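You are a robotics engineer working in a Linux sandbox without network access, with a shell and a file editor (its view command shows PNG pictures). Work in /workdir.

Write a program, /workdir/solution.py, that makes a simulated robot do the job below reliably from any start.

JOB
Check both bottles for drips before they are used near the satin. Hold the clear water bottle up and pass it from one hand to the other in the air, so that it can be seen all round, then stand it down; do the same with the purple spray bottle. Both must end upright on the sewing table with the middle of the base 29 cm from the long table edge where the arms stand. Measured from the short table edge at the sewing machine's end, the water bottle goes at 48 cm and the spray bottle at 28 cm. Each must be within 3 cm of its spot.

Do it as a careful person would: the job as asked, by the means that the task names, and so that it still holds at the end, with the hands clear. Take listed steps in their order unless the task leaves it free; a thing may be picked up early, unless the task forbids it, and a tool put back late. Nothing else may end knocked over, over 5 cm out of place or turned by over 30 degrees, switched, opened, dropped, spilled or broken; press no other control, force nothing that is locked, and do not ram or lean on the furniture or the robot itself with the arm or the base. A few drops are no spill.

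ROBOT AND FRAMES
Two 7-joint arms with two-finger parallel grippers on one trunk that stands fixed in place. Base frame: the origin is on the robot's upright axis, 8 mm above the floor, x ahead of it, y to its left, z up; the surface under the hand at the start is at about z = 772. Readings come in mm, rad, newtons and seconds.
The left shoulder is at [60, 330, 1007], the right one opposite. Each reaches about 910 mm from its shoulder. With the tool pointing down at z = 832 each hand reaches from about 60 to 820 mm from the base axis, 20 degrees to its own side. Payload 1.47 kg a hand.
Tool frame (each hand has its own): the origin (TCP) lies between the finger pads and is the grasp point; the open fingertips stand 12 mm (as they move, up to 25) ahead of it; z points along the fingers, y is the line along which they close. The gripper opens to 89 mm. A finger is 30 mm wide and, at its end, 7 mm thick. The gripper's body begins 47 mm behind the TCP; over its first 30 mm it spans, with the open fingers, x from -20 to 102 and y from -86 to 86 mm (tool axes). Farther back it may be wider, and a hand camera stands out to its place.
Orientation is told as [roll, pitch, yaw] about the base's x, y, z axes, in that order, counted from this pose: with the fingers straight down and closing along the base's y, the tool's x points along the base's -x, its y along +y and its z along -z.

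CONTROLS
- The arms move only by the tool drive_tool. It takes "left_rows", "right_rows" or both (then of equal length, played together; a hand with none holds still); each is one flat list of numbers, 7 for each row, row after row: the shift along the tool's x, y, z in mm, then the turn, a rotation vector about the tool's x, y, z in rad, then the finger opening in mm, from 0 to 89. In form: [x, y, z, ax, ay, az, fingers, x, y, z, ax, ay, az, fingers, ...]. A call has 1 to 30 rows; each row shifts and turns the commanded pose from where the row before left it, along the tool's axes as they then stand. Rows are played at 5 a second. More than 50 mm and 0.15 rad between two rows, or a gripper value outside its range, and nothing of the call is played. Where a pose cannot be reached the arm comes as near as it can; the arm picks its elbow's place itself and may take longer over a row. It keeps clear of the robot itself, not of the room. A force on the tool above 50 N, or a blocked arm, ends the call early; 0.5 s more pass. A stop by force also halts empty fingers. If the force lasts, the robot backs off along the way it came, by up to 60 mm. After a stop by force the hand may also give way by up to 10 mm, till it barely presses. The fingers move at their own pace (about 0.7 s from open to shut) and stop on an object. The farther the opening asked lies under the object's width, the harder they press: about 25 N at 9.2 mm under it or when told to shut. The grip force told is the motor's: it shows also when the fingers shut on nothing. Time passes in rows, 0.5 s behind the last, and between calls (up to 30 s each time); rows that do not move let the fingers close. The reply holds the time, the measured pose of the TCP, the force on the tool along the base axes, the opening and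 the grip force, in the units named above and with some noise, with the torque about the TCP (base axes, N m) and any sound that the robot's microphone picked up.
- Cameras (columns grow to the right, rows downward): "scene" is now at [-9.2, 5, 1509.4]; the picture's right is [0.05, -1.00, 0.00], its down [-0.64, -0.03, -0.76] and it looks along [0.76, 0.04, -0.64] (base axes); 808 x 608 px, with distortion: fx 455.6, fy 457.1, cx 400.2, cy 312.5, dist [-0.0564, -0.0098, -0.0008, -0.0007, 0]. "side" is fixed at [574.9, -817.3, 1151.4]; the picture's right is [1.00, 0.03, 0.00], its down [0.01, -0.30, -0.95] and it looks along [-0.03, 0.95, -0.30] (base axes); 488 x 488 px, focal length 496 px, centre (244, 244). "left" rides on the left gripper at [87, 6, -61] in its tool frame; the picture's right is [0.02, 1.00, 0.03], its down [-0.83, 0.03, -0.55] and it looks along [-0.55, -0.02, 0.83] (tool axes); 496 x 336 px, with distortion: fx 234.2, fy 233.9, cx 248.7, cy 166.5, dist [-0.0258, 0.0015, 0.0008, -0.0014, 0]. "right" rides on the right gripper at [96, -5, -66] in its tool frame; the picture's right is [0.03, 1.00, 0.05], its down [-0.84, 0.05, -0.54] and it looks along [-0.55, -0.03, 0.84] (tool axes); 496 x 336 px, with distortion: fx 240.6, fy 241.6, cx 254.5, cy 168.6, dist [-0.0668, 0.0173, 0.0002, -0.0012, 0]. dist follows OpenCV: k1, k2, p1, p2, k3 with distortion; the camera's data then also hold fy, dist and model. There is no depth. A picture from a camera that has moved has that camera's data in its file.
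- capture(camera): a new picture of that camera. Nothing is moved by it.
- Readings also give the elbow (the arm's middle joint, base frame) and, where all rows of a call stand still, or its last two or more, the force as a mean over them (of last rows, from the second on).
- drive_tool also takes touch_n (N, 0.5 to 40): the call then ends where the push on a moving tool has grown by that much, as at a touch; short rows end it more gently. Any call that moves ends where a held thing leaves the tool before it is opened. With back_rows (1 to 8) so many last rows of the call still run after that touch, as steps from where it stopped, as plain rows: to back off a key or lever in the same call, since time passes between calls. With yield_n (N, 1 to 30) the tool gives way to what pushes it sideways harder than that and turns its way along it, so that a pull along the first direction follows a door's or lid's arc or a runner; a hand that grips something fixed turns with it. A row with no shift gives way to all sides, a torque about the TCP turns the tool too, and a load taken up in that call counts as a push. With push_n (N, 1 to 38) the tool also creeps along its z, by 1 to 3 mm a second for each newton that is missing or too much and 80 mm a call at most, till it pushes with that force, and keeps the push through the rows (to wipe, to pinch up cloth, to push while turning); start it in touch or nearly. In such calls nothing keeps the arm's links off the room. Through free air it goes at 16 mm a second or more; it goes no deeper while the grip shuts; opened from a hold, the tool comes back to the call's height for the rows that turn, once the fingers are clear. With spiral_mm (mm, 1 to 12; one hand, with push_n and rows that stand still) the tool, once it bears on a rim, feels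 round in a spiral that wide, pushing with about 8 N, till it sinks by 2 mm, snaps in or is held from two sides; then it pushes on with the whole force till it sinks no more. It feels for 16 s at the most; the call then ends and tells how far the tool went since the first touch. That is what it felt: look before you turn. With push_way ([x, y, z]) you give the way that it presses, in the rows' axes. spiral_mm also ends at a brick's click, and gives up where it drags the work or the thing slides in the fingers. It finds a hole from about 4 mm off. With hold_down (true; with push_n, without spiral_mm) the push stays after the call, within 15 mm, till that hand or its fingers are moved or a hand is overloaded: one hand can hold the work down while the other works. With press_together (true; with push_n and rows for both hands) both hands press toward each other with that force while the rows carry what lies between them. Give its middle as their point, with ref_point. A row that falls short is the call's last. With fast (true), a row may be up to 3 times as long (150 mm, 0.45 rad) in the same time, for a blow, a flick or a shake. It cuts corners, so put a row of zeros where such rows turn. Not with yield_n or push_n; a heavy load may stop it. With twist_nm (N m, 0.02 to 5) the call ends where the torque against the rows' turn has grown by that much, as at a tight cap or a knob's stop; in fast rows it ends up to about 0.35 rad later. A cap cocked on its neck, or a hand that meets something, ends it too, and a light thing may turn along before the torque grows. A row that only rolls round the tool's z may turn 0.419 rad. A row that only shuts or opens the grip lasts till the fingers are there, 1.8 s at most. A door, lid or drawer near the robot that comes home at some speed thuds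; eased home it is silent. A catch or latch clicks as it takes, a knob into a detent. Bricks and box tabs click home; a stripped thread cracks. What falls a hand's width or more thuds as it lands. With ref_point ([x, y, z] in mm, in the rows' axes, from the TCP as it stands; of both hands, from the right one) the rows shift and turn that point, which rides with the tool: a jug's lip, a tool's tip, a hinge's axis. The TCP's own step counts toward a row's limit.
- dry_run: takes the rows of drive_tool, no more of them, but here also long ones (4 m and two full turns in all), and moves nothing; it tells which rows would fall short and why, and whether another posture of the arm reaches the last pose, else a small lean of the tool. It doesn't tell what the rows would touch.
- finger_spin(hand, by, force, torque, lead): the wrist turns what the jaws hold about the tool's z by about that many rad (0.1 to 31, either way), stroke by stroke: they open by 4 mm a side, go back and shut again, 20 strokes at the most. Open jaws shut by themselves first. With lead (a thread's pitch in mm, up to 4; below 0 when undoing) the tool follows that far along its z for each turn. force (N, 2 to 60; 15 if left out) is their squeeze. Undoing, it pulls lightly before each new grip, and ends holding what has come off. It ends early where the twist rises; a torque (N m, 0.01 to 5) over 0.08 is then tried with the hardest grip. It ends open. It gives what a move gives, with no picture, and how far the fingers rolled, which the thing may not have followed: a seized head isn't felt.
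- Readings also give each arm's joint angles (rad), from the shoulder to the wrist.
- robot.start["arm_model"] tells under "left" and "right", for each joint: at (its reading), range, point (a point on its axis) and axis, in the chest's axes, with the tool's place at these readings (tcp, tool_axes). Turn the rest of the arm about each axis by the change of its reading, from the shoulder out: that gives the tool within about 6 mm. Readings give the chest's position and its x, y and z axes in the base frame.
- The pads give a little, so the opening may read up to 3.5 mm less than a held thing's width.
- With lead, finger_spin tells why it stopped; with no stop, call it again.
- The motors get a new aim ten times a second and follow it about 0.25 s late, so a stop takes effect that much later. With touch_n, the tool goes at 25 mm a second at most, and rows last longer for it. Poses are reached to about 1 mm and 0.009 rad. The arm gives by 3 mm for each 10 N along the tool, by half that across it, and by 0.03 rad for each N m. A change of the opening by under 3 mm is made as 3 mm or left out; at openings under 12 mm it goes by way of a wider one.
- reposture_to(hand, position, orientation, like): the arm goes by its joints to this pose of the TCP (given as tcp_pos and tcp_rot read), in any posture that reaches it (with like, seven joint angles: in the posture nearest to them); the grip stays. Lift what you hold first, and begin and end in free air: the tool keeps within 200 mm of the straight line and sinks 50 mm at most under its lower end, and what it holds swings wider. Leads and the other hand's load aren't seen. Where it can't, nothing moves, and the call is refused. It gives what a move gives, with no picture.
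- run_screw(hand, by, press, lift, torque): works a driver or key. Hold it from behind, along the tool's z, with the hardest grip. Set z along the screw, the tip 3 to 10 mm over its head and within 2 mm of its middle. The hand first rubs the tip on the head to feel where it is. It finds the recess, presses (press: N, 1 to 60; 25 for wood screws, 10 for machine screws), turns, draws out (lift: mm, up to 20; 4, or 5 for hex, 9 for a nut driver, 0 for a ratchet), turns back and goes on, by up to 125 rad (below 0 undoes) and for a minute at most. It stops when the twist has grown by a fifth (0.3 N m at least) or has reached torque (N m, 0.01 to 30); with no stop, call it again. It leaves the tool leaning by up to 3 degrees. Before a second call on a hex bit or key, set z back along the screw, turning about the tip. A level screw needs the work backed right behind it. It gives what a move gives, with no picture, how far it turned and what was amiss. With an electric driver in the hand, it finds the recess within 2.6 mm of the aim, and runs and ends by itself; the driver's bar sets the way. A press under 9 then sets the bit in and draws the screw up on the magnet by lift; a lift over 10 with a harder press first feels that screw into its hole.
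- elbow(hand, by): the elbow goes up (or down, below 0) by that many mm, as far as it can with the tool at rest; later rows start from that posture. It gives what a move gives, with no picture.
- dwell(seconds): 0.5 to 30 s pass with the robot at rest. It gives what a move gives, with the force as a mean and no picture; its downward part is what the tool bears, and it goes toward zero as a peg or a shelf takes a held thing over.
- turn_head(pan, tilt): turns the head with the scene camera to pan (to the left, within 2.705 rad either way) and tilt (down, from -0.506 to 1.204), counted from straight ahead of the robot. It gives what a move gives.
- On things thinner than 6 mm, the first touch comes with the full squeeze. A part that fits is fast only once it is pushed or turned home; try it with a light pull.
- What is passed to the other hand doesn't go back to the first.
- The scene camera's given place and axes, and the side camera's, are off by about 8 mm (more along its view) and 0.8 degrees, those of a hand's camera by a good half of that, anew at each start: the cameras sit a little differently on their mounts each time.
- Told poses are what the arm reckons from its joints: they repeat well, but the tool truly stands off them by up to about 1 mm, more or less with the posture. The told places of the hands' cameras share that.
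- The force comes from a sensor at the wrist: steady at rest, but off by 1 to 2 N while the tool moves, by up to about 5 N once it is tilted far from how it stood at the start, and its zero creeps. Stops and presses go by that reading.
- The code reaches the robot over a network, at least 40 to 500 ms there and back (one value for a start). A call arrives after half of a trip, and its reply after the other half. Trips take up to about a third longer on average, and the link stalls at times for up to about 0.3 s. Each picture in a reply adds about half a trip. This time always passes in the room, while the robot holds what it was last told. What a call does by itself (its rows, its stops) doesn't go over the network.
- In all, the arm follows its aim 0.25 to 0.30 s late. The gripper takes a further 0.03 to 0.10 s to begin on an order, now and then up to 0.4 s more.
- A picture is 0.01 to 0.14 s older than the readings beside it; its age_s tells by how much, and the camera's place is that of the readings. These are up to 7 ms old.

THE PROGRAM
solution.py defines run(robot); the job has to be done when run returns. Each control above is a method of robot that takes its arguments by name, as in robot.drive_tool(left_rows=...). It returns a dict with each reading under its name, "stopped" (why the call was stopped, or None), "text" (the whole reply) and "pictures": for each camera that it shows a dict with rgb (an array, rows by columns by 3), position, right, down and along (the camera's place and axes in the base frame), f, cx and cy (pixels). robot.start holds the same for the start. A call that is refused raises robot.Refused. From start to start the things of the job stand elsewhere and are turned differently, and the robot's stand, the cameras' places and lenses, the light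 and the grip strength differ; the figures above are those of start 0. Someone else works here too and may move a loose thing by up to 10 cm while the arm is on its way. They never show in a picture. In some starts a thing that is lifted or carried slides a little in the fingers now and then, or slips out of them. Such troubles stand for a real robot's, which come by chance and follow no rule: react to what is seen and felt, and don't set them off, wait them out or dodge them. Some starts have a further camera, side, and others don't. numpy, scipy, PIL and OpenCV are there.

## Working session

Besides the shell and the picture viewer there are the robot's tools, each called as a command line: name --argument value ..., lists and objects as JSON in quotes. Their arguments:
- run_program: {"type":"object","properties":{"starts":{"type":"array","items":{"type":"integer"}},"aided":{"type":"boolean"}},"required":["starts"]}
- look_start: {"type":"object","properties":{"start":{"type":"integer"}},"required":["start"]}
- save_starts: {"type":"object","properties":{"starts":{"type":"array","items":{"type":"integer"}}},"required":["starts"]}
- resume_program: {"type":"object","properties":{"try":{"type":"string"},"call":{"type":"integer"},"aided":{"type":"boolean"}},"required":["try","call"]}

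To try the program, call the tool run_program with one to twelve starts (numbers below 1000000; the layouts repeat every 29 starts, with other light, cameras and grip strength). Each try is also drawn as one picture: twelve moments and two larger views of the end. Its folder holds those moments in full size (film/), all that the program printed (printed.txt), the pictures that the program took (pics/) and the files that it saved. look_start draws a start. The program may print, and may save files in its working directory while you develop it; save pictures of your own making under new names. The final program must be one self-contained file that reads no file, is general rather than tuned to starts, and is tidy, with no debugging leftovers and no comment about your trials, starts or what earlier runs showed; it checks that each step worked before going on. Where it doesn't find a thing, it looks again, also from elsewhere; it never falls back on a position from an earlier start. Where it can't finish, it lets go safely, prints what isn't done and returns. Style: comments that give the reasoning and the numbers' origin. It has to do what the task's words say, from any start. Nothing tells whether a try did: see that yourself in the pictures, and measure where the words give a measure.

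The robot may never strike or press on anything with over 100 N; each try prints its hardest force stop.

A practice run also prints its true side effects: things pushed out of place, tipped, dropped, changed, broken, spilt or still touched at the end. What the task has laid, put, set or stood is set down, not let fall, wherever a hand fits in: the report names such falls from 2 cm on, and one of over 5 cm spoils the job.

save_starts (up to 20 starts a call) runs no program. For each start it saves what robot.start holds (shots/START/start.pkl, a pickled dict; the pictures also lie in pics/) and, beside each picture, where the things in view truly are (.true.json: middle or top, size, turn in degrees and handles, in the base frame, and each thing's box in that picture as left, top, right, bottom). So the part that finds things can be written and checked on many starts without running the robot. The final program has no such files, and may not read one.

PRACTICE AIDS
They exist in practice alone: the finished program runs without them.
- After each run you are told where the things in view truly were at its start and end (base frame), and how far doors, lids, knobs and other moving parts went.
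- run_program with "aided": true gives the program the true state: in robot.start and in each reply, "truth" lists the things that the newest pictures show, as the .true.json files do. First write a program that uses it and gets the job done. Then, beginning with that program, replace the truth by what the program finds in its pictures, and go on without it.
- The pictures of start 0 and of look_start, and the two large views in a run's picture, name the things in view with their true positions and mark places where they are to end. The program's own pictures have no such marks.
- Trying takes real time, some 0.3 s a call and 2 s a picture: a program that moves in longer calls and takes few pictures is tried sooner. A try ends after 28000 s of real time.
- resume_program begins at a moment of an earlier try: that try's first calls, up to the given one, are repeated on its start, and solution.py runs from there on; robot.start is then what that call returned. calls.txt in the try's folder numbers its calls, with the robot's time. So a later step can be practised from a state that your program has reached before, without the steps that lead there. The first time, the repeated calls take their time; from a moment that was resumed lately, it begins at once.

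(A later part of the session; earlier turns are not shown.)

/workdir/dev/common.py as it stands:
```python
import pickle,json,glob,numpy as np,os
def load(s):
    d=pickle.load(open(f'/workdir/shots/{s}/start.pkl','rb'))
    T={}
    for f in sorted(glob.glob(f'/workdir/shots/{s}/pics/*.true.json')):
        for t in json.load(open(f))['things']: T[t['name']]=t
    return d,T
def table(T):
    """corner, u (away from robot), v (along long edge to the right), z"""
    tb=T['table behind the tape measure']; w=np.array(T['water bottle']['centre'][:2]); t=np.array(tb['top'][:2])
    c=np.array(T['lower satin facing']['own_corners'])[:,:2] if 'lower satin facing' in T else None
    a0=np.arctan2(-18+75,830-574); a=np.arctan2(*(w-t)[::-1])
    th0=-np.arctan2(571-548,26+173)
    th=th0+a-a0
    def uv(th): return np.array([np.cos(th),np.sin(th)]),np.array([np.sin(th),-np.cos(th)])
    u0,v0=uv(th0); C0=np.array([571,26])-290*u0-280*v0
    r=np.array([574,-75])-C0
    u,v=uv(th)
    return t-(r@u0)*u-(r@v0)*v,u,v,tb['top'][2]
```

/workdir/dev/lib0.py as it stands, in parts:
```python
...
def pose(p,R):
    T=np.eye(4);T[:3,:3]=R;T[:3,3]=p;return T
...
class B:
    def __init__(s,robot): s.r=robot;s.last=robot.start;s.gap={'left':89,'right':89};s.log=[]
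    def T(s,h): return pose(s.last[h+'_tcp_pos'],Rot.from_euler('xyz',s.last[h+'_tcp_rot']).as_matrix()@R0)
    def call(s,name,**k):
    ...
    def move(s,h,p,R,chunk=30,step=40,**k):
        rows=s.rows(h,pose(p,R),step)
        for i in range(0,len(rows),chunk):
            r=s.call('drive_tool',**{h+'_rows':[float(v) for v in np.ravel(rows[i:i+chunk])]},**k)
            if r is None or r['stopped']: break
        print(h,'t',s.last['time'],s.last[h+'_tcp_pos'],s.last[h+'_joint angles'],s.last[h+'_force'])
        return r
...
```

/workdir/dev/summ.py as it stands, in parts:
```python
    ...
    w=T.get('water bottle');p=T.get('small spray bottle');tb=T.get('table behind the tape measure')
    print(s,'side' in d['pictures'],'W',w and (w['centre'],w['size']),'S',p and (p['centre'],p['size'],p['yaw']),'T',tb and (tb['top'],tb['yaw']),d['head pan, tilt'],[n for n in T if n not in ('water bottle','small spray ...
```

View /workdir/pics/a.png

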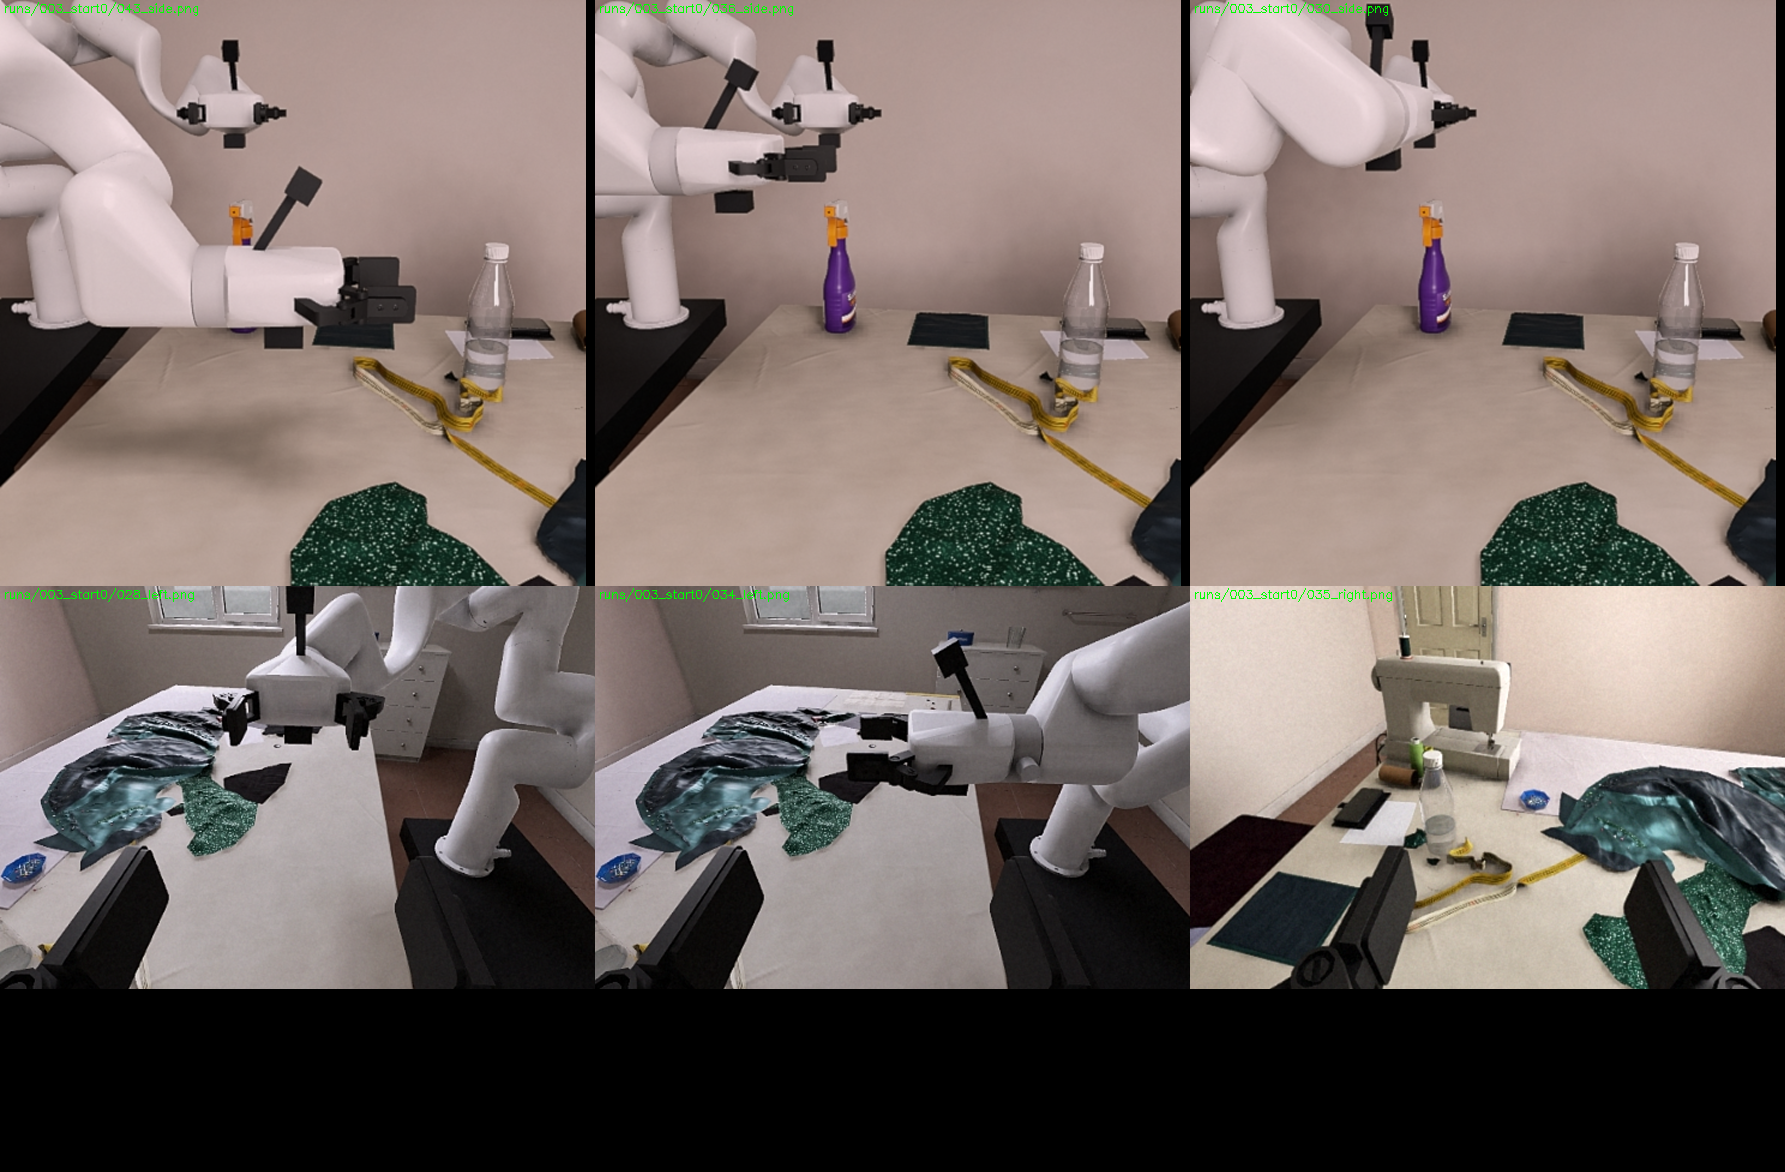

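View /workdir/pics/b.png

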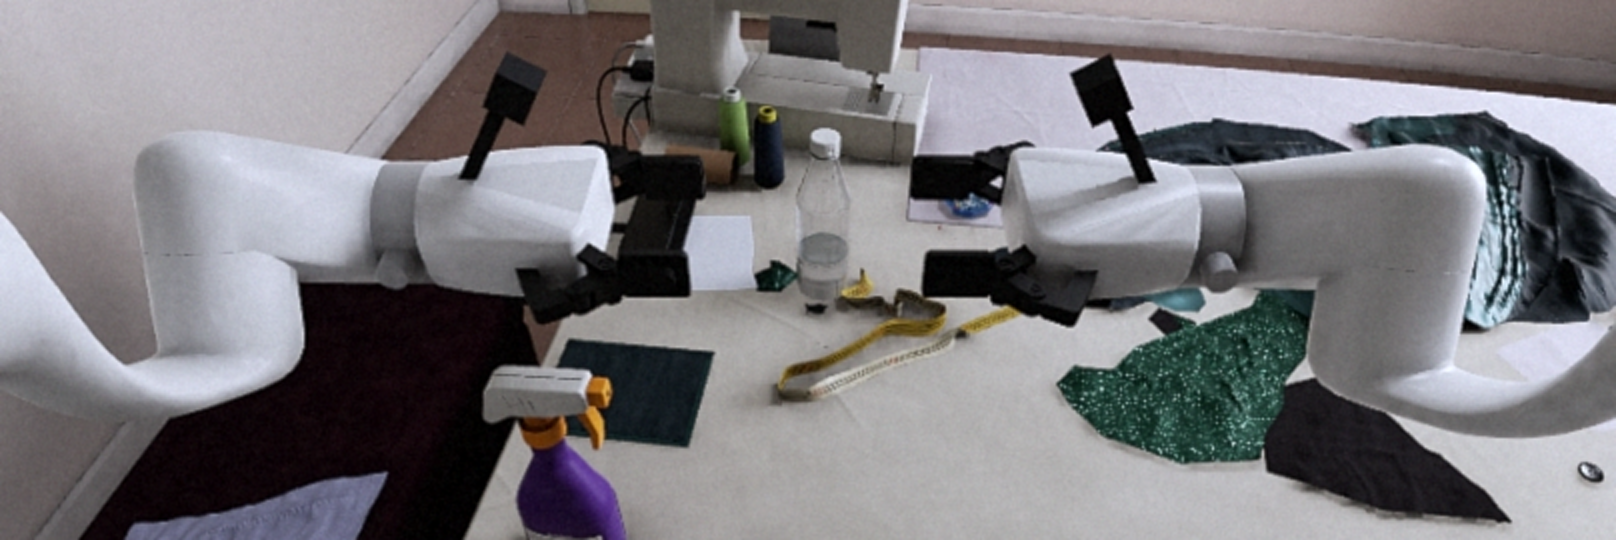

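```bash
cd /workdir && cat > dev/kin.py <<'E'
import numpy as np, cv2, pickle
from lib0 import *
def rot(a,t):
    K=np.array([[0,-a[2],a[1]],[a[2],0,-a[0]],[-a[1],a[0],0]]);return np.eye(3)+np.sin(t)*K+(1-np.cos(t))*K@K
def fk(st,h,q):
    m=st['arm_model'][h];R=np.array(st['chest axes']).T;p=np.array(st['chest position']);P=[];A=[]
    for a,pt,d in zip(np.array(m['axis']),np.array(m['point']),np.array(q)-m['at']):
        a=a/np.linalg.norm(a);P.append(R@pt+p);A.append(R@a);Q=rot(a,d);p=p+R@(pt-Q@pt);R=R@Q
    return pose(R@m['tcp']+p,R@np.array(m['tool_axes']).T),np.array(P),np.array(A)
def proj(c,X):
    X=np.atleast_2d(X)-c['position'];x=X@c['right'];y=X@c['down'];z=X@c['along'];x=x/z;y=y/z
    k1,k2,p1,p2,k3=c.get('dist',np.zeros(5));r=x*x+y*y;g=1+k1*r+k2*r*r
    return np.c_[c['f']*(x*g+2*p1*x*y+p2*(r+2*x*x))+c['cx'],c.get('fy',c['f'])*(y*g+p1*(r+2*y*y)+2*p2*x*y)+c['cy']],z
E
cat > dev/ov.py <<'E'
from kin import *
st,log=pickle.load(open('/workdir/runs/003_start0/log.pkl','rb'))
def spheres(h,q):
    T,P,A=fk(st,h,q);W=P[4];E=P[3];a5=A[4]*np.sign(A[4]@(W-E));a6=A[5]
    S=[(W,45),(W-a6*55,45),(W-a6*62-a5*60,35),(W-a6*45-a5*120,35),(W-a5*180,45),(W-a5*260,45),(W-a5*340,45),(E,55)]
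    for p,r in [((0,0,-250),45),((0,0,-200),42),((0,0,-150),40),((0,0,-110),40),((0,30,-72),26),((0,-30,-72),26),((-55,0,-105),20),((105,0,-80),20),((0,70,-65),18),((0,-70,-65),18),((0,48,0),14),((0,-48,0),14)]:
        S.append((T[:3,:3]@p+T[:3,3],r))
    return S,T
last=st;ims=[]
for n,k,r in log:
    if 'time' in r: last=r
    if n=='capture':
        c=r['pictures'][k['camera']];K=1.4 if k['camera']!='scene' else 1.1
        im=cv2.resize(c['rgb'][...,::-1],None,fx=K,fy=K)
        for h in('left','right'):
            S,T=spheres(h,last[h+'_joint angles'])
            if k['camera']=='scene':print(h,np.round(T[:3,3]-last[h+'_tcp_pos'],1))
            if h==k['camera']: continue
            for p,rr in S:
                u,z=proj(c,p)
                if z[0]>100: cv2.circle(im,tuple((u[0]*K).astype(int)),int(K*c['f']*rr/z[0]),(0,255,0),1)
        ims.append((k['camera'],im))
print([(i,a) for i,(a,b) in enumerate(ims)])
S=np.zeros((1150,1800,3),np.uint8)
def put(i,x,y,sl=np.s_[:]): a=ims[i][1][sl];S[y:y+a.shape[0],x:x+a.shape[1]]=a[:1150-y,:1800-x]
put(1,0,0,np.s_[100:520]);put(9,900,0,np.s_[170:590]);put(11,0,420,np.s_[:450,:600]);put(2,600,420,np.s_[:,100:]);put(6,1200,420,np.s_[:,100:]);put(8,0,870,np.s_[:280,:600]);put(4,600,870,np.s_[:280,:600])
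cv2.imwrite('/workdir/pics/a.png',S)
E
cd dev && python3 ov.py
```

```text
left [-0.4  0.3  0.7]
right [-0.6 -0.   0.1]
left [-0.9 -0.5  0.1]
right [ 0.2 -0.3  0.1]
left [-0.9 -0.5  0.1]
right [-0.3 -0.1 -0.2]
left [-0.7 -0.6  0.1]
right [-0.1 -0.1  0.8]
[(0, 'scene'), (1, 'scene'), (2, 'left'), (3, 'right'), (4, 'side'), (5, 'scene'), (6, 'left'), (7, 'right'), (8, 'side'), (9, 'scene'), (10, 'right'), (11, 'side'), (12, 'side'), (13, 'side'), (14, 'right')]
```

View /workdir/pics/a.png

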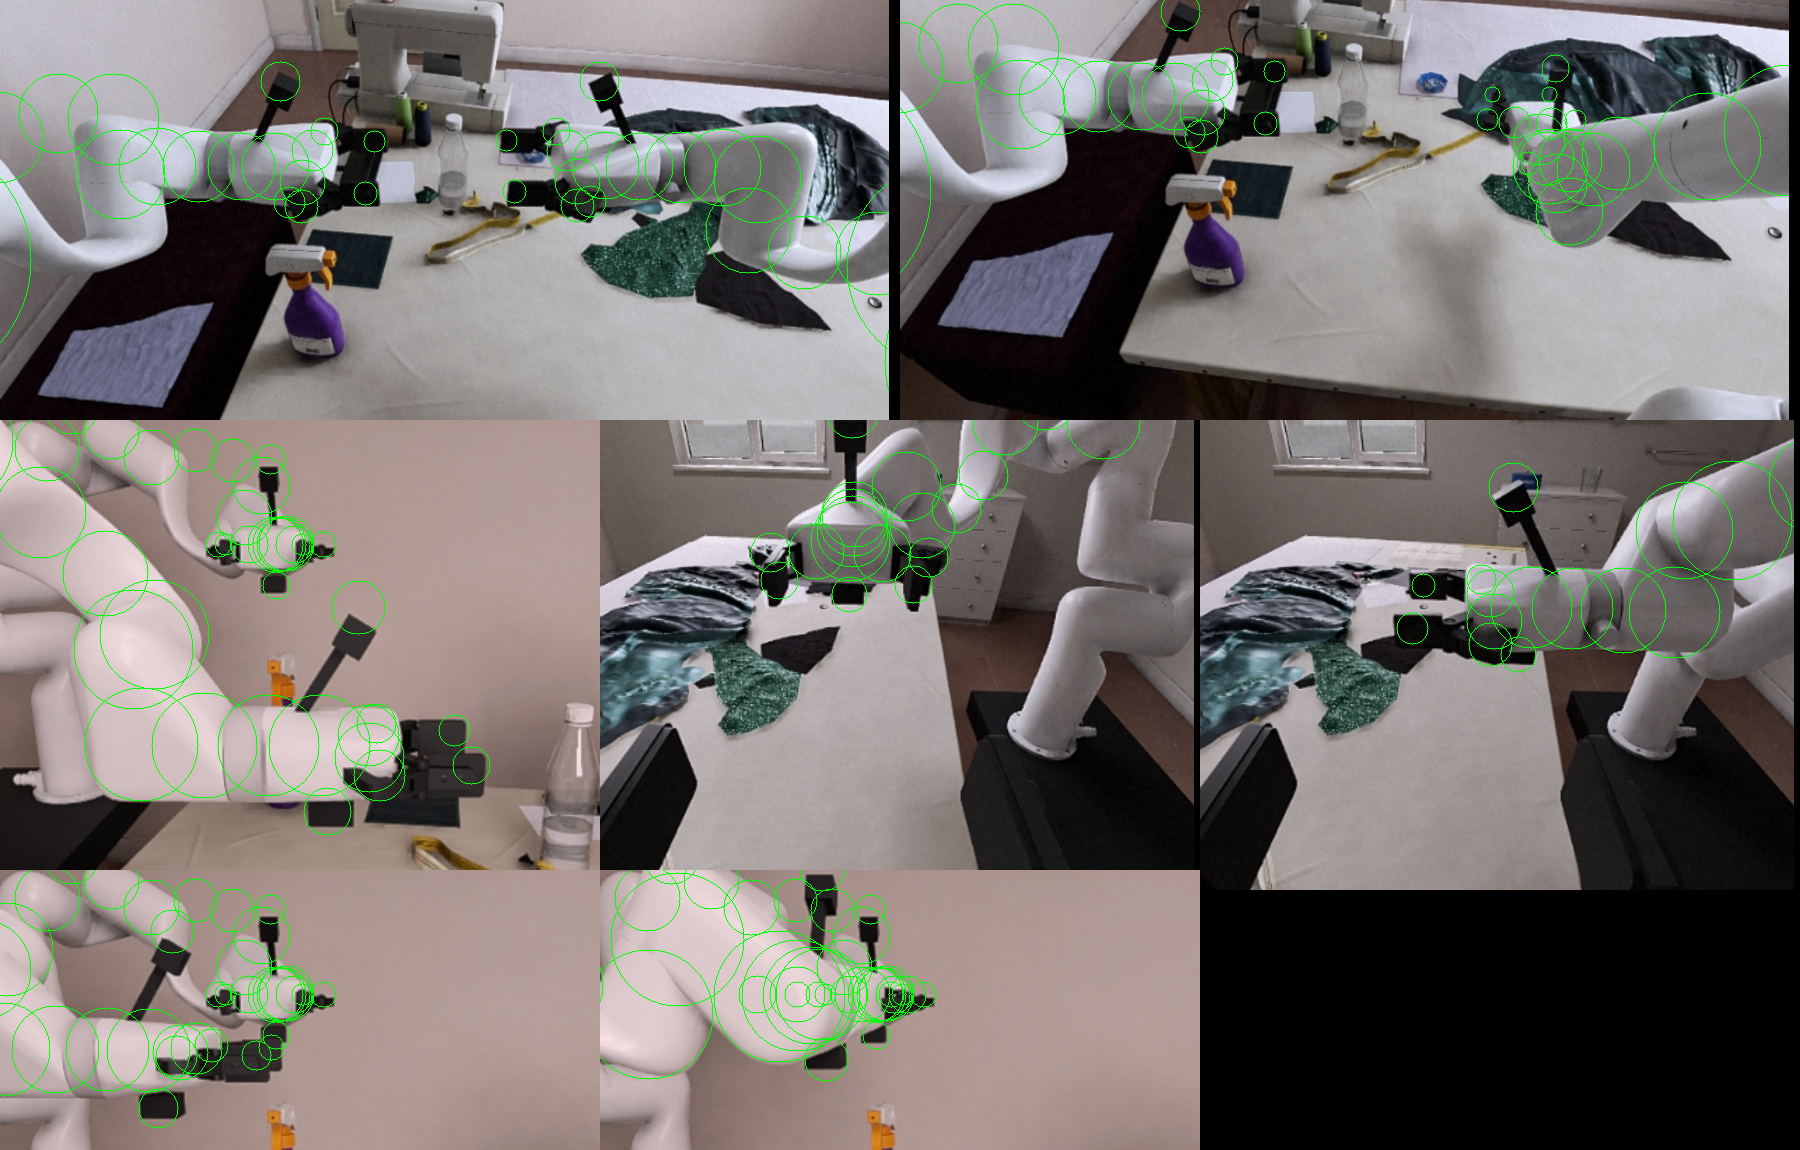

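```bash
cd /workdir/dev && cat > prof.py <<'E'
from kin import *
from common import *
out=[]
for name in ('water bottle','small spray bottle'):
    L=[]
    for s in range(40):
        d,T=load(s);c=d['pictures']['side'];t=T[name];p=np.array([*t['centre'][:2],t['foot_top_z'][0]])
        u,z=proj(c,np.array([p,p+[0,0,240]]))
        if (u>0).all() and (u<c['rgb'].shape[0]).all():
            v=p-c['position'];az=np.degrees(np.arctan2(v[1],v[0]))-t['yaw']
            L.append((c['f']/z[0],s,az,np.degrees(np.arctan2(-v[2]-100,np.hypot(*v[:2])))))
    if name[0]=='w': sel=sorted([l for l in L if l[3]<22])[::-1][:2]
    else: sel=sorted([l for l in L if abs(np.cos(np.radians(l[2])))<0.3])[::-1][:2]+sorted([l for l in L if abs(np.sin(np.radians(l[2])))<0.08])[::-1][:1]
    print(np.round(sel,2))
    for _,s,az,el in sel:
        d,T=load(s);c=d['pictures']['side'];t=T[name];p=np.array([*t['centre'][:2],t['foot_top_z'][0]]);k=1 if name[0]=='w' else t['size'][2]/230
        v=p-c['position'];v[2]=0;v/=np.linalg.norm(v);r=np.cross(v,[0,0,1])
        X,Z=np.meshgrid(np.arange(-70,70,.4) if name[0]=='s' else np.arange(-60,60,.4),np.arange(260,-30,-.4))
        u,_=proj(c,p+k*X.reshape(-1,1)*r+k*Z.reshape(-1,1)*[0,0,1]);u=u.reshape(*X.shape,2).astype('f4')
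        im=cv2.remap(np.ascontiguousarray(c['rgb'][...,::-1]),u[...,0],u[...,1],cv2.INTER_CUBIC)
        for z in range(0,260,10):
            for x in range(-60,61,10): cv2.circle(im,(int((x-X[0,0])/.4),int((260-z)/.4)),1,(0,255,0) if z%50 and x else (0,0,255),-1)
        out.append(im)
cv2.imwrite('../pics/a.png',np.hstack(out))
for s in (0,9,10):
    d,T=load(s);print(T['small spray bottle'],T['small spray bottle trigger'])
# posture prediction
st,log=pickle.load(open('/workdir/runs/003_start0/log.pkl','rb'));last=st
for n,k,r in log:
    if n=='drive_tool' and r['time']<48:
        h='left' if 'left_rows' in k else 'right';q=np.array(last[h+'_joint angles']);G=fk(st,h,q)[0]
        for row in np.reshape(k[h+'_rows'],(-1,7)):
            G0=G
            for f in (.25,.5,.75,1):
                G=G0@pose(row[:3]*f,Rot.from_rotvec(row[3:6]*f).as_matrix())
                for it in range(3):
                    T,P,A=fk(st,h,q);J=np.r_[np.cross(A,T[:3,3]-P).T,A.T]
                    q=q+np.linalg.pinv(J)@np.r_[G[:3,3]-T[:3,3],Rot.from_matrix(G[:3,:3]@T[:3,:3].T).as_rotvec()]
        print(h,np.round(np.abs(q-r[h+'_joint angles']).max(),3),end='; ')
    if 'time' in r:last=r
E
python3 prof.py
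```

```text
[[   0.86   16.     33.35   21.59]
 [   0.86   31.   -191.05   18.01]]
[[ 0.65  8.   85.7  23.95]
 [ 0.55  2.    2.16 26.49]]
{'name': 'small spray bottle', 'centre': [455.0, 199.0, 889.0], 'size': [103.0, 54.0, 234.0], 'yaw': 83.0, 'tilt': 0, 'foot_top_z': [772.0, 1006.0], 'box': [190, 166, 218, 278]} {'name': 'small spray bottle trigger', 'centre': [451.0, 167.0, 959.0], 'handles': [[451.0, 160.0, 954.0]], 'moves': 'turns', 'axis': [0.99, -0.12, 0.0], 'pivot': [452.0, 171.0, 983.0], 'now': -0.0, 'shut_open': [0.0, 20.0], 'box': [194, 182, 202, 206]}
{'name': 'small spray bottle', 'centre': [311.0, 144.0, 892.0], 'size': [92.0, 48.0, 208.0], 'yaw': 86.0, 'tilt': 0, 'foot_top_z': [788.0, 996.0], 'box': [64, 201, 106, 357]} {'name': 'small spray bottle trigger', 'centre': [309.0, 116.0, 955.0], 'handles': [[308.0, 109.0, 950.0]], 'moves': 'turns', 'axis': [1.0, -0.06, 0.0], 'pivot': [309.0, 119.0, 976.0], 'now': -0.0, 'shut_open': [0.0, 20.0], 'box': [79, 223, 93, 256]}
{'name': 'small spray bottle', 'centre': [413.0, 178.0, 909.0], 'size': [107.0, 56.0, 243.0], 'yaw': 86.0, 'tilt': 0, 'foot_top_z': [787.0, 1030.0], 'box': [236, 147, 271, 258]} {'name': 'small spray bottle trigger', 'centre': [410.0, 145.0, 982.0], 'handles': [[410.0, 137.0, 976.0]], 'moves': 'turns', 'axis': [1.0, -0.07, 0.0], 'pivot': [411.0, 149.0, 1007.0], 'now': -0.0, 'shut_open': [0.0, 20.0], 'box': [240, 166, 249, 189]}
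left 0.016; right 0.022; left 0.007; left 0.006; left 0.007; left 0.005; right 0.01; right 0.013; right 0.009; right 0.04; left 0.039; left 0.006; left 0.004; left 0.008; right 0.012; right 0.02; right 0.013; right 0.011; right 0.135; right 0.014; right 0.009; 
```

View /workdir/pics/a.png

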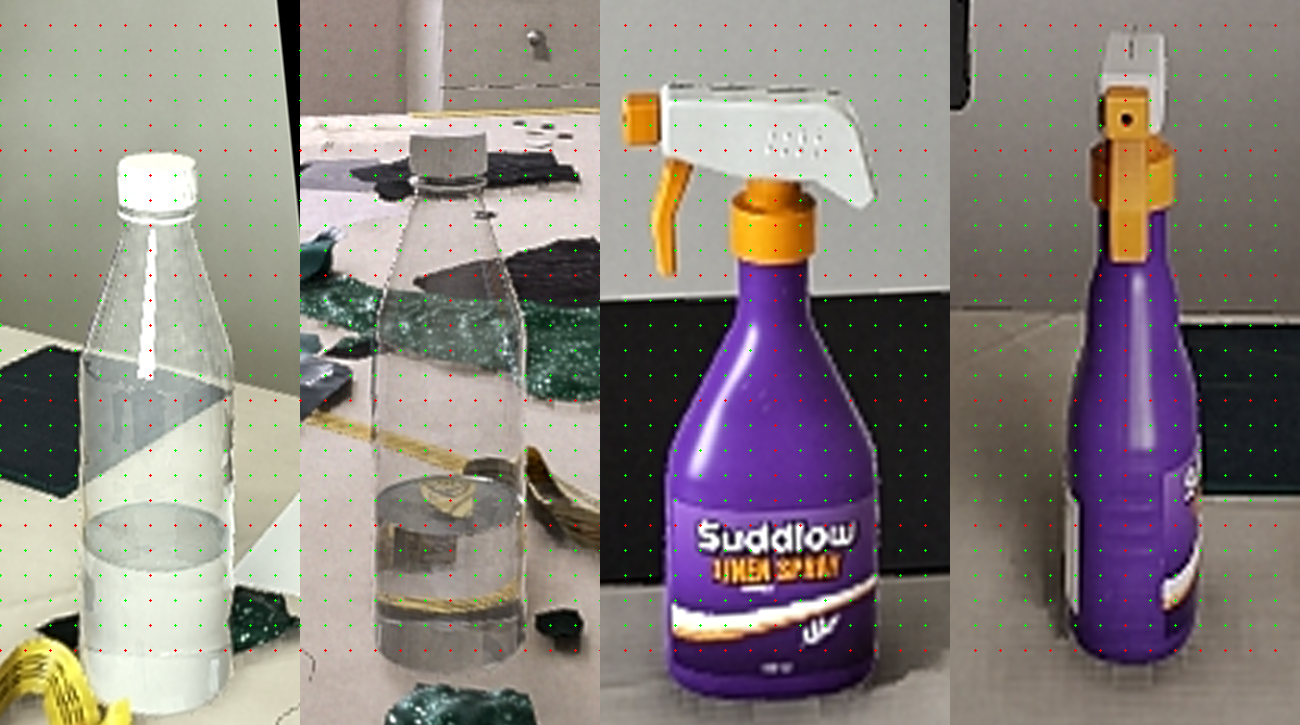

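```bash
mkdir -p /workdir/src && cd /workdir/src && cat > 10_geometry.py <<'E'
import itertools
import warnings
from collections import namedtuple

import cv2
import numpy as np
from scipy.spatial.transform import Rotation

SIDES = ("left", "right")
OTHER = {"left": "right", "right": "left"}
UP = np.array([0.0, 0.0, 1.0])
TOOL_DOWN = np.diag([-1.0, 1.0, -1.0])  # the tool's axes at roll = pitch = yaw = 0
OPEN = 89.0


class Trouble(Exception):
    """A step did not work; the text says what was seen or felt."""


# ----------------------------------------------------------------- geometry

def pose(position, axes=np.eye(3)):
    out = np.eye(4)
    out[:3, :3], out[:3, 3] = axes, position
    return out


def upright(position, yaw):
    return pose(position, Rotation.from_rotvec(UP * yaw).as_matrix())


def aim(heading, pitch):
    """Tool axes for fingers that point along a heading and dip by a pitch (degrees).

    The fingers close along a level line, and the camera is on top.
    """
    h, p = np.radians([heading, pitch])
    z = np.array([np.cos(h) * np.cos(p), np.sin(h) * np.cos(p), -np.sin(p)])
    x = np.array([np.cos(h) * np.sin(p), np.sin(h) * np.sin(p), np.cos(p)])
    return np.column_stack([x, np.cross(z, x), z])


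def shifted(poses, by):
    out = np.array(poses)
    out[..., :3, 3] += by
    return out


def backed(poses, distance):
    """Tool poses drawn back along the fingers."""
    return shifted(poses, -distance * poses[..., :3, 2])


def placed(poses, points):
    """Points (n, 3) or balls (n, 4; the last is the radius) of a frame, in the base frame."""
    out = np.broadcast_to(points, poses.shape[:-2] + points.shape).astype(float)
    out[..., :3] = points[:, :3] @ np.swapaxes(poses[..., :3, :3], -1, -2) + poses[..., None, :3, 3]
    return out


def unit(vectors):
    return vectors / np.maximum(np.linalg.norm(vectors, axis=-1, keepdims=True), 1e-9)


def difference(start, end):
    """Shift and rotation vector (base axes) that lead from start to end."""
    turn = end[..., :3, :3] @ np.swapaxes(start[..., :3, :3], -1, -2)
    return end[..., :3, 3] - start[..., :3, 3], Rotation.from_matrix(turn).as_rotvec()


def between(start, end, step_mm, step_rad, eased=False):
    """Poses along the straight way from start (left out) to end."""
    shift, turn = difference(start, end)
    steps = max(np.linalg.norm(shift, axis=-1).max() / step_mm,
                np.linalg.norm(turn, axis=-1).max() / step_rad)
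    count = int(steps * (np.pi / 2 if eased else 1)) + 1  # a cosine ramp peaks at pi/2 its mean
    out = []
    for share in np.arange(1, count + 1) / count:
        share = (1 - np.cos(np.pi * share)) / 2 if eased else share
        step = shifted(start, share * shift)
        step[..., :3, :3] = Rotation.from_rotvec(share * turn).as_matrix() @ start[..., :3, :3]
        out.append(step)
    return out


def gap_between(balls, others):
    """Smallest gap between two sets of balls, (..., n, 4) and (..., m, 4)."""
    a, b = balls[..., :3], others[..., :3]
    squared = ((a * a).sum(-1)[..., :, None] + (b * b).sum(-1)[..., None, :]
               - 2 * a @ np.swapaxes(b, -1, -2))
    gaps = np.sqrt(np.maximum(squared, 0)) - balls[..., :, None, 3] - others[..., None, :, 3]
    return gaps.min(axis=(-1, -2), initial=np.inf)


class Table(namedtuple("Table", "corner yaw")):
    """The table top, by its corner at the sewing machine's end of the robot's edge."""

    @property
    def height(self):
        return self.corner[2]

    @property
    def axes(self):
        """Rows: away from the long edge, and away from the short edge."""
        c, s = np.cos(self.yaw), np.sin(self.yaw)
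        return np.array([[c, s, 0.0], [s, -c, 0.0]])

    def point(self, distances):
        return self.corner + np.asarray(distances, float) @ self.axes

    def distances(self, points):
        return (points - self.corner) @ self.axes.T


E
cat > 20_arm.py <<'E'
# ------------------------------------------------------------- the arm model

# The robot does not keep its links off the room, so the program does: the hand and arm are
# covered with balls (x, y, z, radius), sized from the gripper's data and pictures of the robot.
FINGER_BALLS = np.array([(0, side * y, z, r) for side in (1, -1)
                         for y, z, r in ((49, 0, 16), (52, -28, 16), (66, -62, 20))], float)
HAND_BALLS = np.array([
    (0, 0, -70, 24), (0, 30, -72, 26), (0, -30, -72, 26), (0, 15, -108, 38), (0, -15, -108, 38),
    (0, 0, -160, 48),                       # flange
    (92, 0, -76, 22), (60, 0, -100, 12),    # camera and its rod
    (-50, 0, -106, 20)], float)             # box under the hand
WRIST_BALLS = np.array([(0, 0, -200, 48), (0, 0, -245, 52)], float)
TRUNK_BALLS = np.array([(-50, 0, z, 70) for z in range(800, 1600, 100)], float)
NO_BALLS = np.zeros((0, 4))


class Arm:
    """Kinematics of one arm, for many postures (n, 7) at once."""

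    def __init__(self, start, side):
        model = start["arm_model"][side]
        self.chest = pose(start["chest position"], np.transpose(start["chest axes"]))
        self.tool = pose(model["tcp"], Rotation.from_matrix(np.transpose(model["tool_axes"])).as_matrix())
        self.at = np.array(model["at"])
        self.low, self.high = np.transpose(model["range"])
        self.points = np.array(model["point"])
        self.axes = unit(np.array(model["axis"]))
        self.mirror = 1.0 if side == "left" else -1.0

    def frames(self, joints):
        """The tool's pose, and a point and the direction of each joint's axis."""
        frame = np.tile(self.chest, (len(joints), 1, 1))
        points, axes = [], []
        for point, axis, angle in zip(self.points, self.axes, (joints - self.at).T):
            points.append(frame[:, :3, :3] @ point + frame[:, :3, 3])
            axes.append(frame[:, :3, :3] @ axis)
            turn = np.tile(np.eye(4), (len(joints), 1, 1))
            turn[:, :3, :3] = Rotation.from_rotvec(angle[:, None] * axis).as_matrix()
            turn[:, :3, 3] = point - turn[:, :3, :3] @ point
            frame = frame @ turn
        return frame @ self.tool, np.stack(points, 1), np.stack(axes, 1)

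    def reach(self, joints, goals, rounds):
        """Least joint motion toward the goals, which is also how drive_tool moves the arm.

        Gives the postures and their miss in mm (a radian counts as the hand's 250 mm length).
        """
        for done in range(rounds + 1):
            tool, points, axes = self.frames(joints)
            shift, turn = difference(tool, goals)
            miss = np.hstack([shift, 250 * turn])
            if done == rounds:
                return joints, np.linalg.norm(miss, axis=1)
            columns = np.concatenate([np.cross(axes, tool[:, None, :3, 3] - points), 250 * axes], 2)
            damped = np.swapaxes(columns, 1, 2) @ columns + 25 * np.eye(6)
            step = (columns @ np.linalg.solve(damped, miss[..., None]))[..., 0]
            joints = joints + step / np.maximum(1, np.abs(step).max(1, keepdims=True) / 0.5)

    def postures(self, goals, tries=24):
        """Postures with the elbow up or out that reach the goals, and each one's goal number."""
        seeds = np.random.default_rng(0).uniform((-1.2, -0.7, -1.4, 0.6, -2.9, -1.2, -2.9),
                                                 (1.5, 1.4, 1.4, 2.6, 2.9, 2.2, 2.9),
                                                 (len(goals) * tries, 7))
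        number = np.repeat(np.arange(len(goals)), tries)
        joints, miss = self.reach(seeds, goals[number], 25)
        middle = (self.low + self.high) / 2
        joints = (joints - middle + np.pi) % (2 * np.pi) - np.pi + middle
        good = (miss < 1) & (self.play(joints) > 0)
        return joints[good], number[good]

    def play(self, joints):
        """Radians left to the nearest joint stop, less a reserve.

        The elbow is straight at 0.4 rad, which counts as a stop too.
        """
        to_stop = np.minimum(joints - self.low, self.high - joints).min(-1)
        return np.minimum(to_stop, joints[..., 3] - 0.4) - 0.12

    def balls(self, joints):
        """Balls round the hand and forearm, and round the upper arm and its post."""
        tool, points, axes = self.frames(joints)
        shoulder, upper, elbow, wrist = (points[:, k] for k in (0, 2, 3, 4))
        back = self.mirror * axes[:, 4]     # from the wrist up the forearm
        aside = self.mirror * axes[:, 5]    # the forearm bows out this way to hold the wrist

        def stack(parts):
            return np.stack([np.column_stack([p, np.full(len(p), r)]) for p, r in parts], 1)

        # The forearm's radii hold 10 mm extra, since its place is only foreseen, not commanded.
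        forearm = stack([(wrist + a * aside + b * back, r) for a, b, r in (
            (0, 0, 56), (55, 0, 56), (68, 60, 48), (45, 120, 52),
            (0, 180, 58), (0, 260, 58), (0, 340, 60))])
        inner = stack([(elbow, 65), ((shoulder + upper) / 2, 60), (shoulder, 75),
                       (shoulder - 110 * UP, 65), (shoulder - 200 * UP, 65)])
        hand = placed(tool, np.vstack([FINGER_BALLS, HAND_BALLS, WRIST_BALLS]))
        return tool, hand, forearm, inner

    def body(self, joints):
        return np.concatenate(self.balls(np.atleast_2d(joints))[1:], 1)

    def room(self, joints, floor, obstacles, load=NO_BALLS):
        """How much room each posture leaves, in mm; below zero it may touch something.

        The table's height is known well, so a gap to it counts three times. 0.01 rad of
        joint play counts as a millimetre. load: balls of a held thing, in the tool's frame.
        """
        tool, hand, forearm, inner = self.balls(joints)
        outer = np.concatenate([hand, forearm, inner[:, :1]], 1)
        return np.min([3 * ((outer[..., 2] - outer[..., 3]).min(1) - floor),
                       gap_between(np.concatenate([outer, placed(tool, load)], 1), obstacles),
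                       gap_between(outer, TRUNK_BALLS),
                       gap_between(hand, inner),
                       100 * self.play(joints)], 0)

    def follow(self, joints, goals, floor, obstacles, load=NO_BALLS):
        """Foresee straight tool moves: the postures at their ends and the least room on the way."""
        room = np.full(len(joints), np.inf)
        for step in between(self.frames(joints)[0], goals, 30, 0.15):
            joints, miss = self.reach(joints, step, 2)
            room = np.minimum(room, np.where(miss < 2, self.room(joints, floor, obstacles, load), -99))
        return joints, room

    def route(self, start, end, floor, obstacles):
        """Postures that lead, by even joint motion, from start to end with room to spare."""
        rng = np.random.default_rng(0)
        ends = self.room(np.array([start, end]), floor, obstacles)
        share = np.linspace(0, 1, 25)[1:, None, None]
        # 30 mm of room is asked for, but near an end only as much as that end has.
        wanted = np.minimum(30, np.r_[ends[0] + 60 * share[:, 0], ends[1] + 60 * (1 - share[:, 0])] - 5)
        best = None
        for spread, count in ((0.0, 1), (0.3, 100), (0.7, 300)):
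            via = (start + end) / 2 + spread * rng.normal(size=(count, 7))
            path = np.concatenate([start + share * (via - start), via + share * (end - via)])
            room = self.room(path.reshape(-1, 7), floor, obstacles).reshape(-1, count)
            lack = np.maximum(0, wanted - room).max(0)
            k = np.argmin(lack + np.abs(via - start).sum(1) + np.abs(via - end).sum(1))
            if best is None or lack[k] < best[0]:
                best = lack[k], room[:, k].min(), [via[k], end] if spread else [end]
            if best[0] < 5:
                break
        if best[1] < min(0, ends.min() - 5):
            raise Trouble("no clear way for the arm was found")
        return best[2]


E
cat > 30_bottles.py <<'E'
# ---------------------------------------------------------------- the bottles

Pick = namedtuple("Pick", "bottle grip takes")  # bottle pose; grips of both hands in its frame


class Bottle:
    """A bottle's frame has its origin in the middle of the base and z up its axis."""

    def __init__(self):
        self.pose = None
        self.scale = 1.0

    @property
    def balls(self):
        return self.BALLS * self.scale

    @property
    def tilt(self):
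        return np.degrees(np.arccos(np.clip(self.pose[2, 2], -1, 1)))


class WaterBottle(Bottle):
    name = "water bottle"
    spot = (290.0, 480.0)  # from the long and the short edge, as the job asks
    BALLS = np.array([(0, 0, z, r) for z, r in (
        (25, 35), (55, 34), (85, 34), (115, 34), (148, 26), (175, 18), (196, 19))], float)

    def picks(self):
        # The body is round, so any heading will do. Its straight part ends 130 mm up: the
        # 30 mm wide fingers fit on it one pair above the other, from opposite sides.
        takes = [pose((5, 0, 62), aim(180, pitch)) for pitch in (12, 18)]
        return [Pick(upright(self.pose[:3, 3], yaw), pose((-5, 0, 114), aim(0, pitch)), takes)
                for yaw in np.radians(np.arange(-120, 121, 10)) for pitch in (5, 15)]


class SprayBottle(Bottle):
    """Its x points along the nozzle; it is thin along y."""
    name = "spray bottle"
    spot = (290.0, 280.0)
    BALLS = np.array([(x, 0, z, 30) for x in (-16, 16) for z in (22, 52, 80)] + [
        (0, 0, 112, 30), (0, 0, 145, 17), (0, 0, 174, 20),                      # shoulder to collar
        (-33, 0, 195, 14), (-22, 0, 213, 21), (3, 0, 213, 21), (28, 0, 215, 19),  # head
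        (50, 0, 215, 14), (38, 0, 187, 11), (43, 0, 163, 11)], float)           # nozzle, trigger

    def picks(self):
        # From above by the flat sides of the head, where the bottle hangs straight: the tips
        # end over the collar, and the fingers stay 20 mm behind the trigger.
        takes = [pose((12 * way, 0, 75), aim(90 + 90 * way, 8)) for way in (-1,)]
        return [Pick(self.pose, pose((-4, 0, 230 * self.scale - 13), aim(heading, 90)), takes)
                for heading in (0, 180)]


E
cat > 40_plan.py <<'E'
# ------------------------------------------------------------------ planning

STANDOFF = 90.0   # from here the fingertips are 45 mm short of a bottle, and it fills the picture
LIFT = 100.0      # a bottle rises and sinks straight by this much, clear of what lies about

# One hand's part: its grip, the bottle's pose on the table, and the arm's postures at STANDOFF
# from the bottle on the table and from the bottle in the air.
Part = namedtuple("Part", "side grip stand near_table near_air")
Plan = namedtuple("Plan", "giver taker air score")


def best_postures(arm, stands, grips, floor, obstacles, keep):
    """The roomiest ways for an arm to hold a bottle on the table, and to come and go there.

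    Gives the numbers of the chosen stands and grips, the postures at the bottle and at
    STANDOFF, and the room.
    """
    tools = stands @ grips
    joints, number = arm.postures(tools)
    if not len(joints):
        return number, joints, joints, np.zeros(0)
    near, room = arm.follow(joints, backed(tools[number], STANDOFF), floor, obstacles)
    room = np.minimum(room, arm.room(joints, floor, obstacles))
    chosen = []
    for k in np.argsort(-room):
        if room[k] > 0 and len(chosen) < keep and all(
                np.abs(joints[k] - joints[c]).max() > 0.5 for c in chosen):
            chosen.append(k)
    return number[chosen], joints[chosen], near[chosen], room[chosen]


def best_parts(arm, side, bottle, stands, grips, airs, floor, obstacles):
    """For each pose in the air, the best part that carries the bottle between it and the table."""
    number, joints, near, room = best_postures(arm, stands, grips, floor, obstacles, 8)
    best = [(-np.inf, None, None)] * len(airs)
    for k, start, near_table, start_room in zip(number, joints, near, room):
        load = placed(np.linalg.inv(grips[k]), bottle.balls)
        lifted, lift_room = arm.follow(start[None], shifted(stands[k] @ grips[k], LIFT * UP)[None],
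                                       floor, obstacles)
        held, way_room = arm.follow(np.repeat(lifted, len(airs), 0), airs @ grips[k],
                                    floor, obstacles, load)
        near_air, back_room = arm.follow(held, backed(airs @ grips[k], STANDOFF), floor, obstacles)
        least = np.minimum(np.minimum(way_room, back_room), min(start_room, lift_room[0]))
        for a in range(len(airs)):
            if least[a] > best[a][0]:
                best[a] = least[a], Part(side, grips[k], stands[k], near_table, near_air[a]), held[a]
    return best


def plan_pass(arms, table, bottle, obstacles):
    """Choose the hands, the grips and the place of the handover that leave the most room."""
    picks = bottle.picks()
    stands, grips = np.array([p.bottle for p in picks]), np.array([p.grip for p in picks])
    ends = list(itertools.product([upright(table.point(bottle.spot), yaw)
                                   for yaw in np.radians(np.arange(0, 360, 15))], picks[0].takes))
    best = None
    for giver in SIDES:
        taker = OTHER[giver]
        # The bottle is held up over the bare part of the table, well inside its edges. The
        # taking hand points across the robot, toward the other arm.
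        take = picks[0].takes[0]
        across = -arms[taker].mirror * np.pi / 2 - np.arctan2(take[1, 2], take[0, 2])
        options = list(itertools.product((300, 400, 500), (160, 230, 300), np.radians((-30, 0, 30))))
        airs = np.array([upright(table.point((250, along)) + height * UP, across + turn)
                         for along, height, turn in options])
        gives = best_parts(arms[giver], giver, bottle, stands, grips, airs, table.height + 20, obstacles)
        if all(part is None for _, part, _ in gives):
            continue
        takes = best_parts(arms[taker], taker, bottle, np.array([e[0] for e in ends]),
                           np.array([e[1] for e in ends]), airs, table.height, obstacles)
        for (_, height, turn), air, give, take in zip(options, airs, gives, takes):
            room = min(give[0], take[0])
            if room <= 0:
                continue
            score = min(room, 40) - height / 30 - abs(turn)
            if best is None or score > best.score:
                best = Plan(give[1], take[1], air, score)
    if best is None:
        raise Trouble(f"no way was found to reach and pass the {bottle.name}")
    return best


E
cd ../dev; cat > mk.py <<'E'
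import glob,types
def build(upto='99'):
    return ''.join(open(f).read() for f in sorted(glob.glob('/workdir/src/*.py')) if f.split('/')[-1][:2]<=upto)
def mod(upto='99'):
    open('/tmp/built.py','w').write(build(upto))
    m=types.ModuleType('sol');exec(compile(build(upto),'/tmp/built.py','exec'),m.__dict__);return m
E
cat > tplan.py <<'E'
from mk import *;from common import *;import time,sys
S=mod('40');np.set_printoptions(precision=1,suppress=True,linewidth=200)
for s in map(int,sys.argv[1:]):
    d,T=load(s);C,u,v,z=table(T);tb=S.Table(np.r_[C,z],np.arctan2(u[1],u[0]))
    arms={h:S.Arm(d,h) for h in S.SIDES}
    w=S.WaterBottle();w.pose=S.upright([*T['water bottle']['centre'][:2],z],0)
    t=T['small spray bottle'];p=S.SprayBottle();p.scale=t['size'][2]/230;p.pose=S.upright([*t['centre'][:2],z],np.radians(t['yaw']+180))@S.pose([-8.5,0,0])
    for b,o in((w,p),(p,w)):
        t0=time.time()
        try: P=S.plan_pass(arms,tb,b,S.placed(o.pose,o.balls))
        except S.Trouble as e: print(s,e);continue
        hd=lambda T:int(np.degrees(np.arctan2(T[1,2]+T[1,0],T[0,2]+T[0,0])))
        print(s,b.name[:5],P.giver.side,'%.0f'%P.score,tb.distances(P.air[:3,3]),int(P.air[2,3]-z),'g',hd(P.giver.stand@P.giver.grip),hd(P.air@P.giver.grip),P.giver.near_table,'t',hd(P.air@P.taker.grip),hd(P.taker.stand@P.taker.grip),P.taker.near_table,'%.1fs'%(time.time()-t0))
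        b.pose=P.taker.stand
E
python3 tplan.py 0 2 4 9 10 11 19 20 25 28
```

```text
0 water left 32 [250. 500.] 230 g 10 -60 [-1.7 -1.4  1.9  1.5 -0.3  0.1  1.7] t 119 74 [-1.5  1.   1.3  2.3  0.5  0.6 -2.1] 1.9s
0 no way was found to reach and pass the spray bottle
2 water left 32 [250. 500.] 230 g -80 -89 [ 0.5  1.2 -1.   1.2  2.2  1.8 -2. ] t 90 104 [ 2.1 -1.  -2.1  1.8  0.3  1.3 -2.1] 2.1s
2 spray right 24 [250. 400.] 160 g -89 -119 [ 0.7  0.4 -0.   1.2  0.   1.6  2.3] t -119 -75 [ 1.2  1.1 -1.3  2.5  2.3  2.3 -2.4] 1.7s
4 water left 35 [250. 300.] 160 g -50 -89 [ 0.3  0.8 -0.6  1.6  2.   1.2 -2.2] t 90 104 [-0.5  1.   0.8  1.5  0.7  1.2 -2.1] 1.3s
4 spray left 4 [250. 300.] 160 g -87 60 [ 0.4 -0.7 -0.4  2.3 -0.3  1.5 -1.4] t 60 45 [-1.6 -1.3  2.2  2.1  0.1 -1.3  0.9] 0.9s
9 water left 35 [250. 300.] 160 g -50 -89 [ 0.5  0.7 -0.5  1.7  2.1  1.  -2.3] t 90 120 [-0.6  1.1  0.8  1.2  0.4  1.7 -2.1] 1.7s
9 no way was found to reach and pass the spray bottle
10 water right 33 [250. 500.] 160 g 59 90 [-0.2  0.8  0.3  1.5  1.5  0.9 -2.2] t -90 -75 [ 0.8  0.6 -0.1  1.9  2.2  0.8 -2.5] 1.8s
10 no way was found to reach and pass the spray bottle
11 water left 32 [250. 400.] 230 g -70 -89 [ 0.3  0.8 -0.4  1.5  1.8  1.3 -2.2] t 90 120 [-0.7  1.   0.7  1.5  0.5  1.6 -2.3] 1.8s
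11 spray right 24 [250. 400.] 160 g 84 60 [ 0.8  0.2  0.   1.4 -0.   1.5 -0.6] t -119 -75 [ 1.1  1.1 -1.3  2.5  2.3  2.3 -2.5] 1.5s
19 water left 34 [250. 500.] 160 g 0 -60 [ 1.3  1.4 -1.3  1.5 -0.2 -0.1  1.6] t 119 89 [ 1.8 -1.2 -1.9  1.9  0.1  1.1 -1.9] 2.1s
19 no way was found to reach and pass the spray bottle
20 water left 28 [250. 400.] 230 g 0 -60 [ 1.4  1.3 -1.3  1.5 -0.6 -0.   1.9] t 119 89 [ 1.7 -1.2 -1.9  1.8  0.1  1.2 -1.9] 1.8s
20 no way was found to reach and pass the spray bottle
25 water left 34 [250. 500.] 160 g -50 -119 [-0.8  1.3  1.3  1.7  0.2  0.  -1.6] t 60 74 [ 2.3 -1.1 -2.3  1.7 -2.4 -0.8  0.9] 2.0s
25 no way was found to reach and pass the spray bottle
28 water left 35 [250. 300.] 160 g -80 -89 [-0.1  0.8 -0.1  1.4  1.4  1.5 -2.2] t 90 120 [-0.7  0.9  0.8  1.7  0.5  1.4 -2.2] 2.1s
28 spray left 9 [250. 300.] 160 g 89 -60 [ 0.  -0.8  0.4  2.3  0.3  1.6  1.9] t 119 135 [ 0.2  1.3  0.3  0.7  0.9  1.8 -2.1] 1.7s
```

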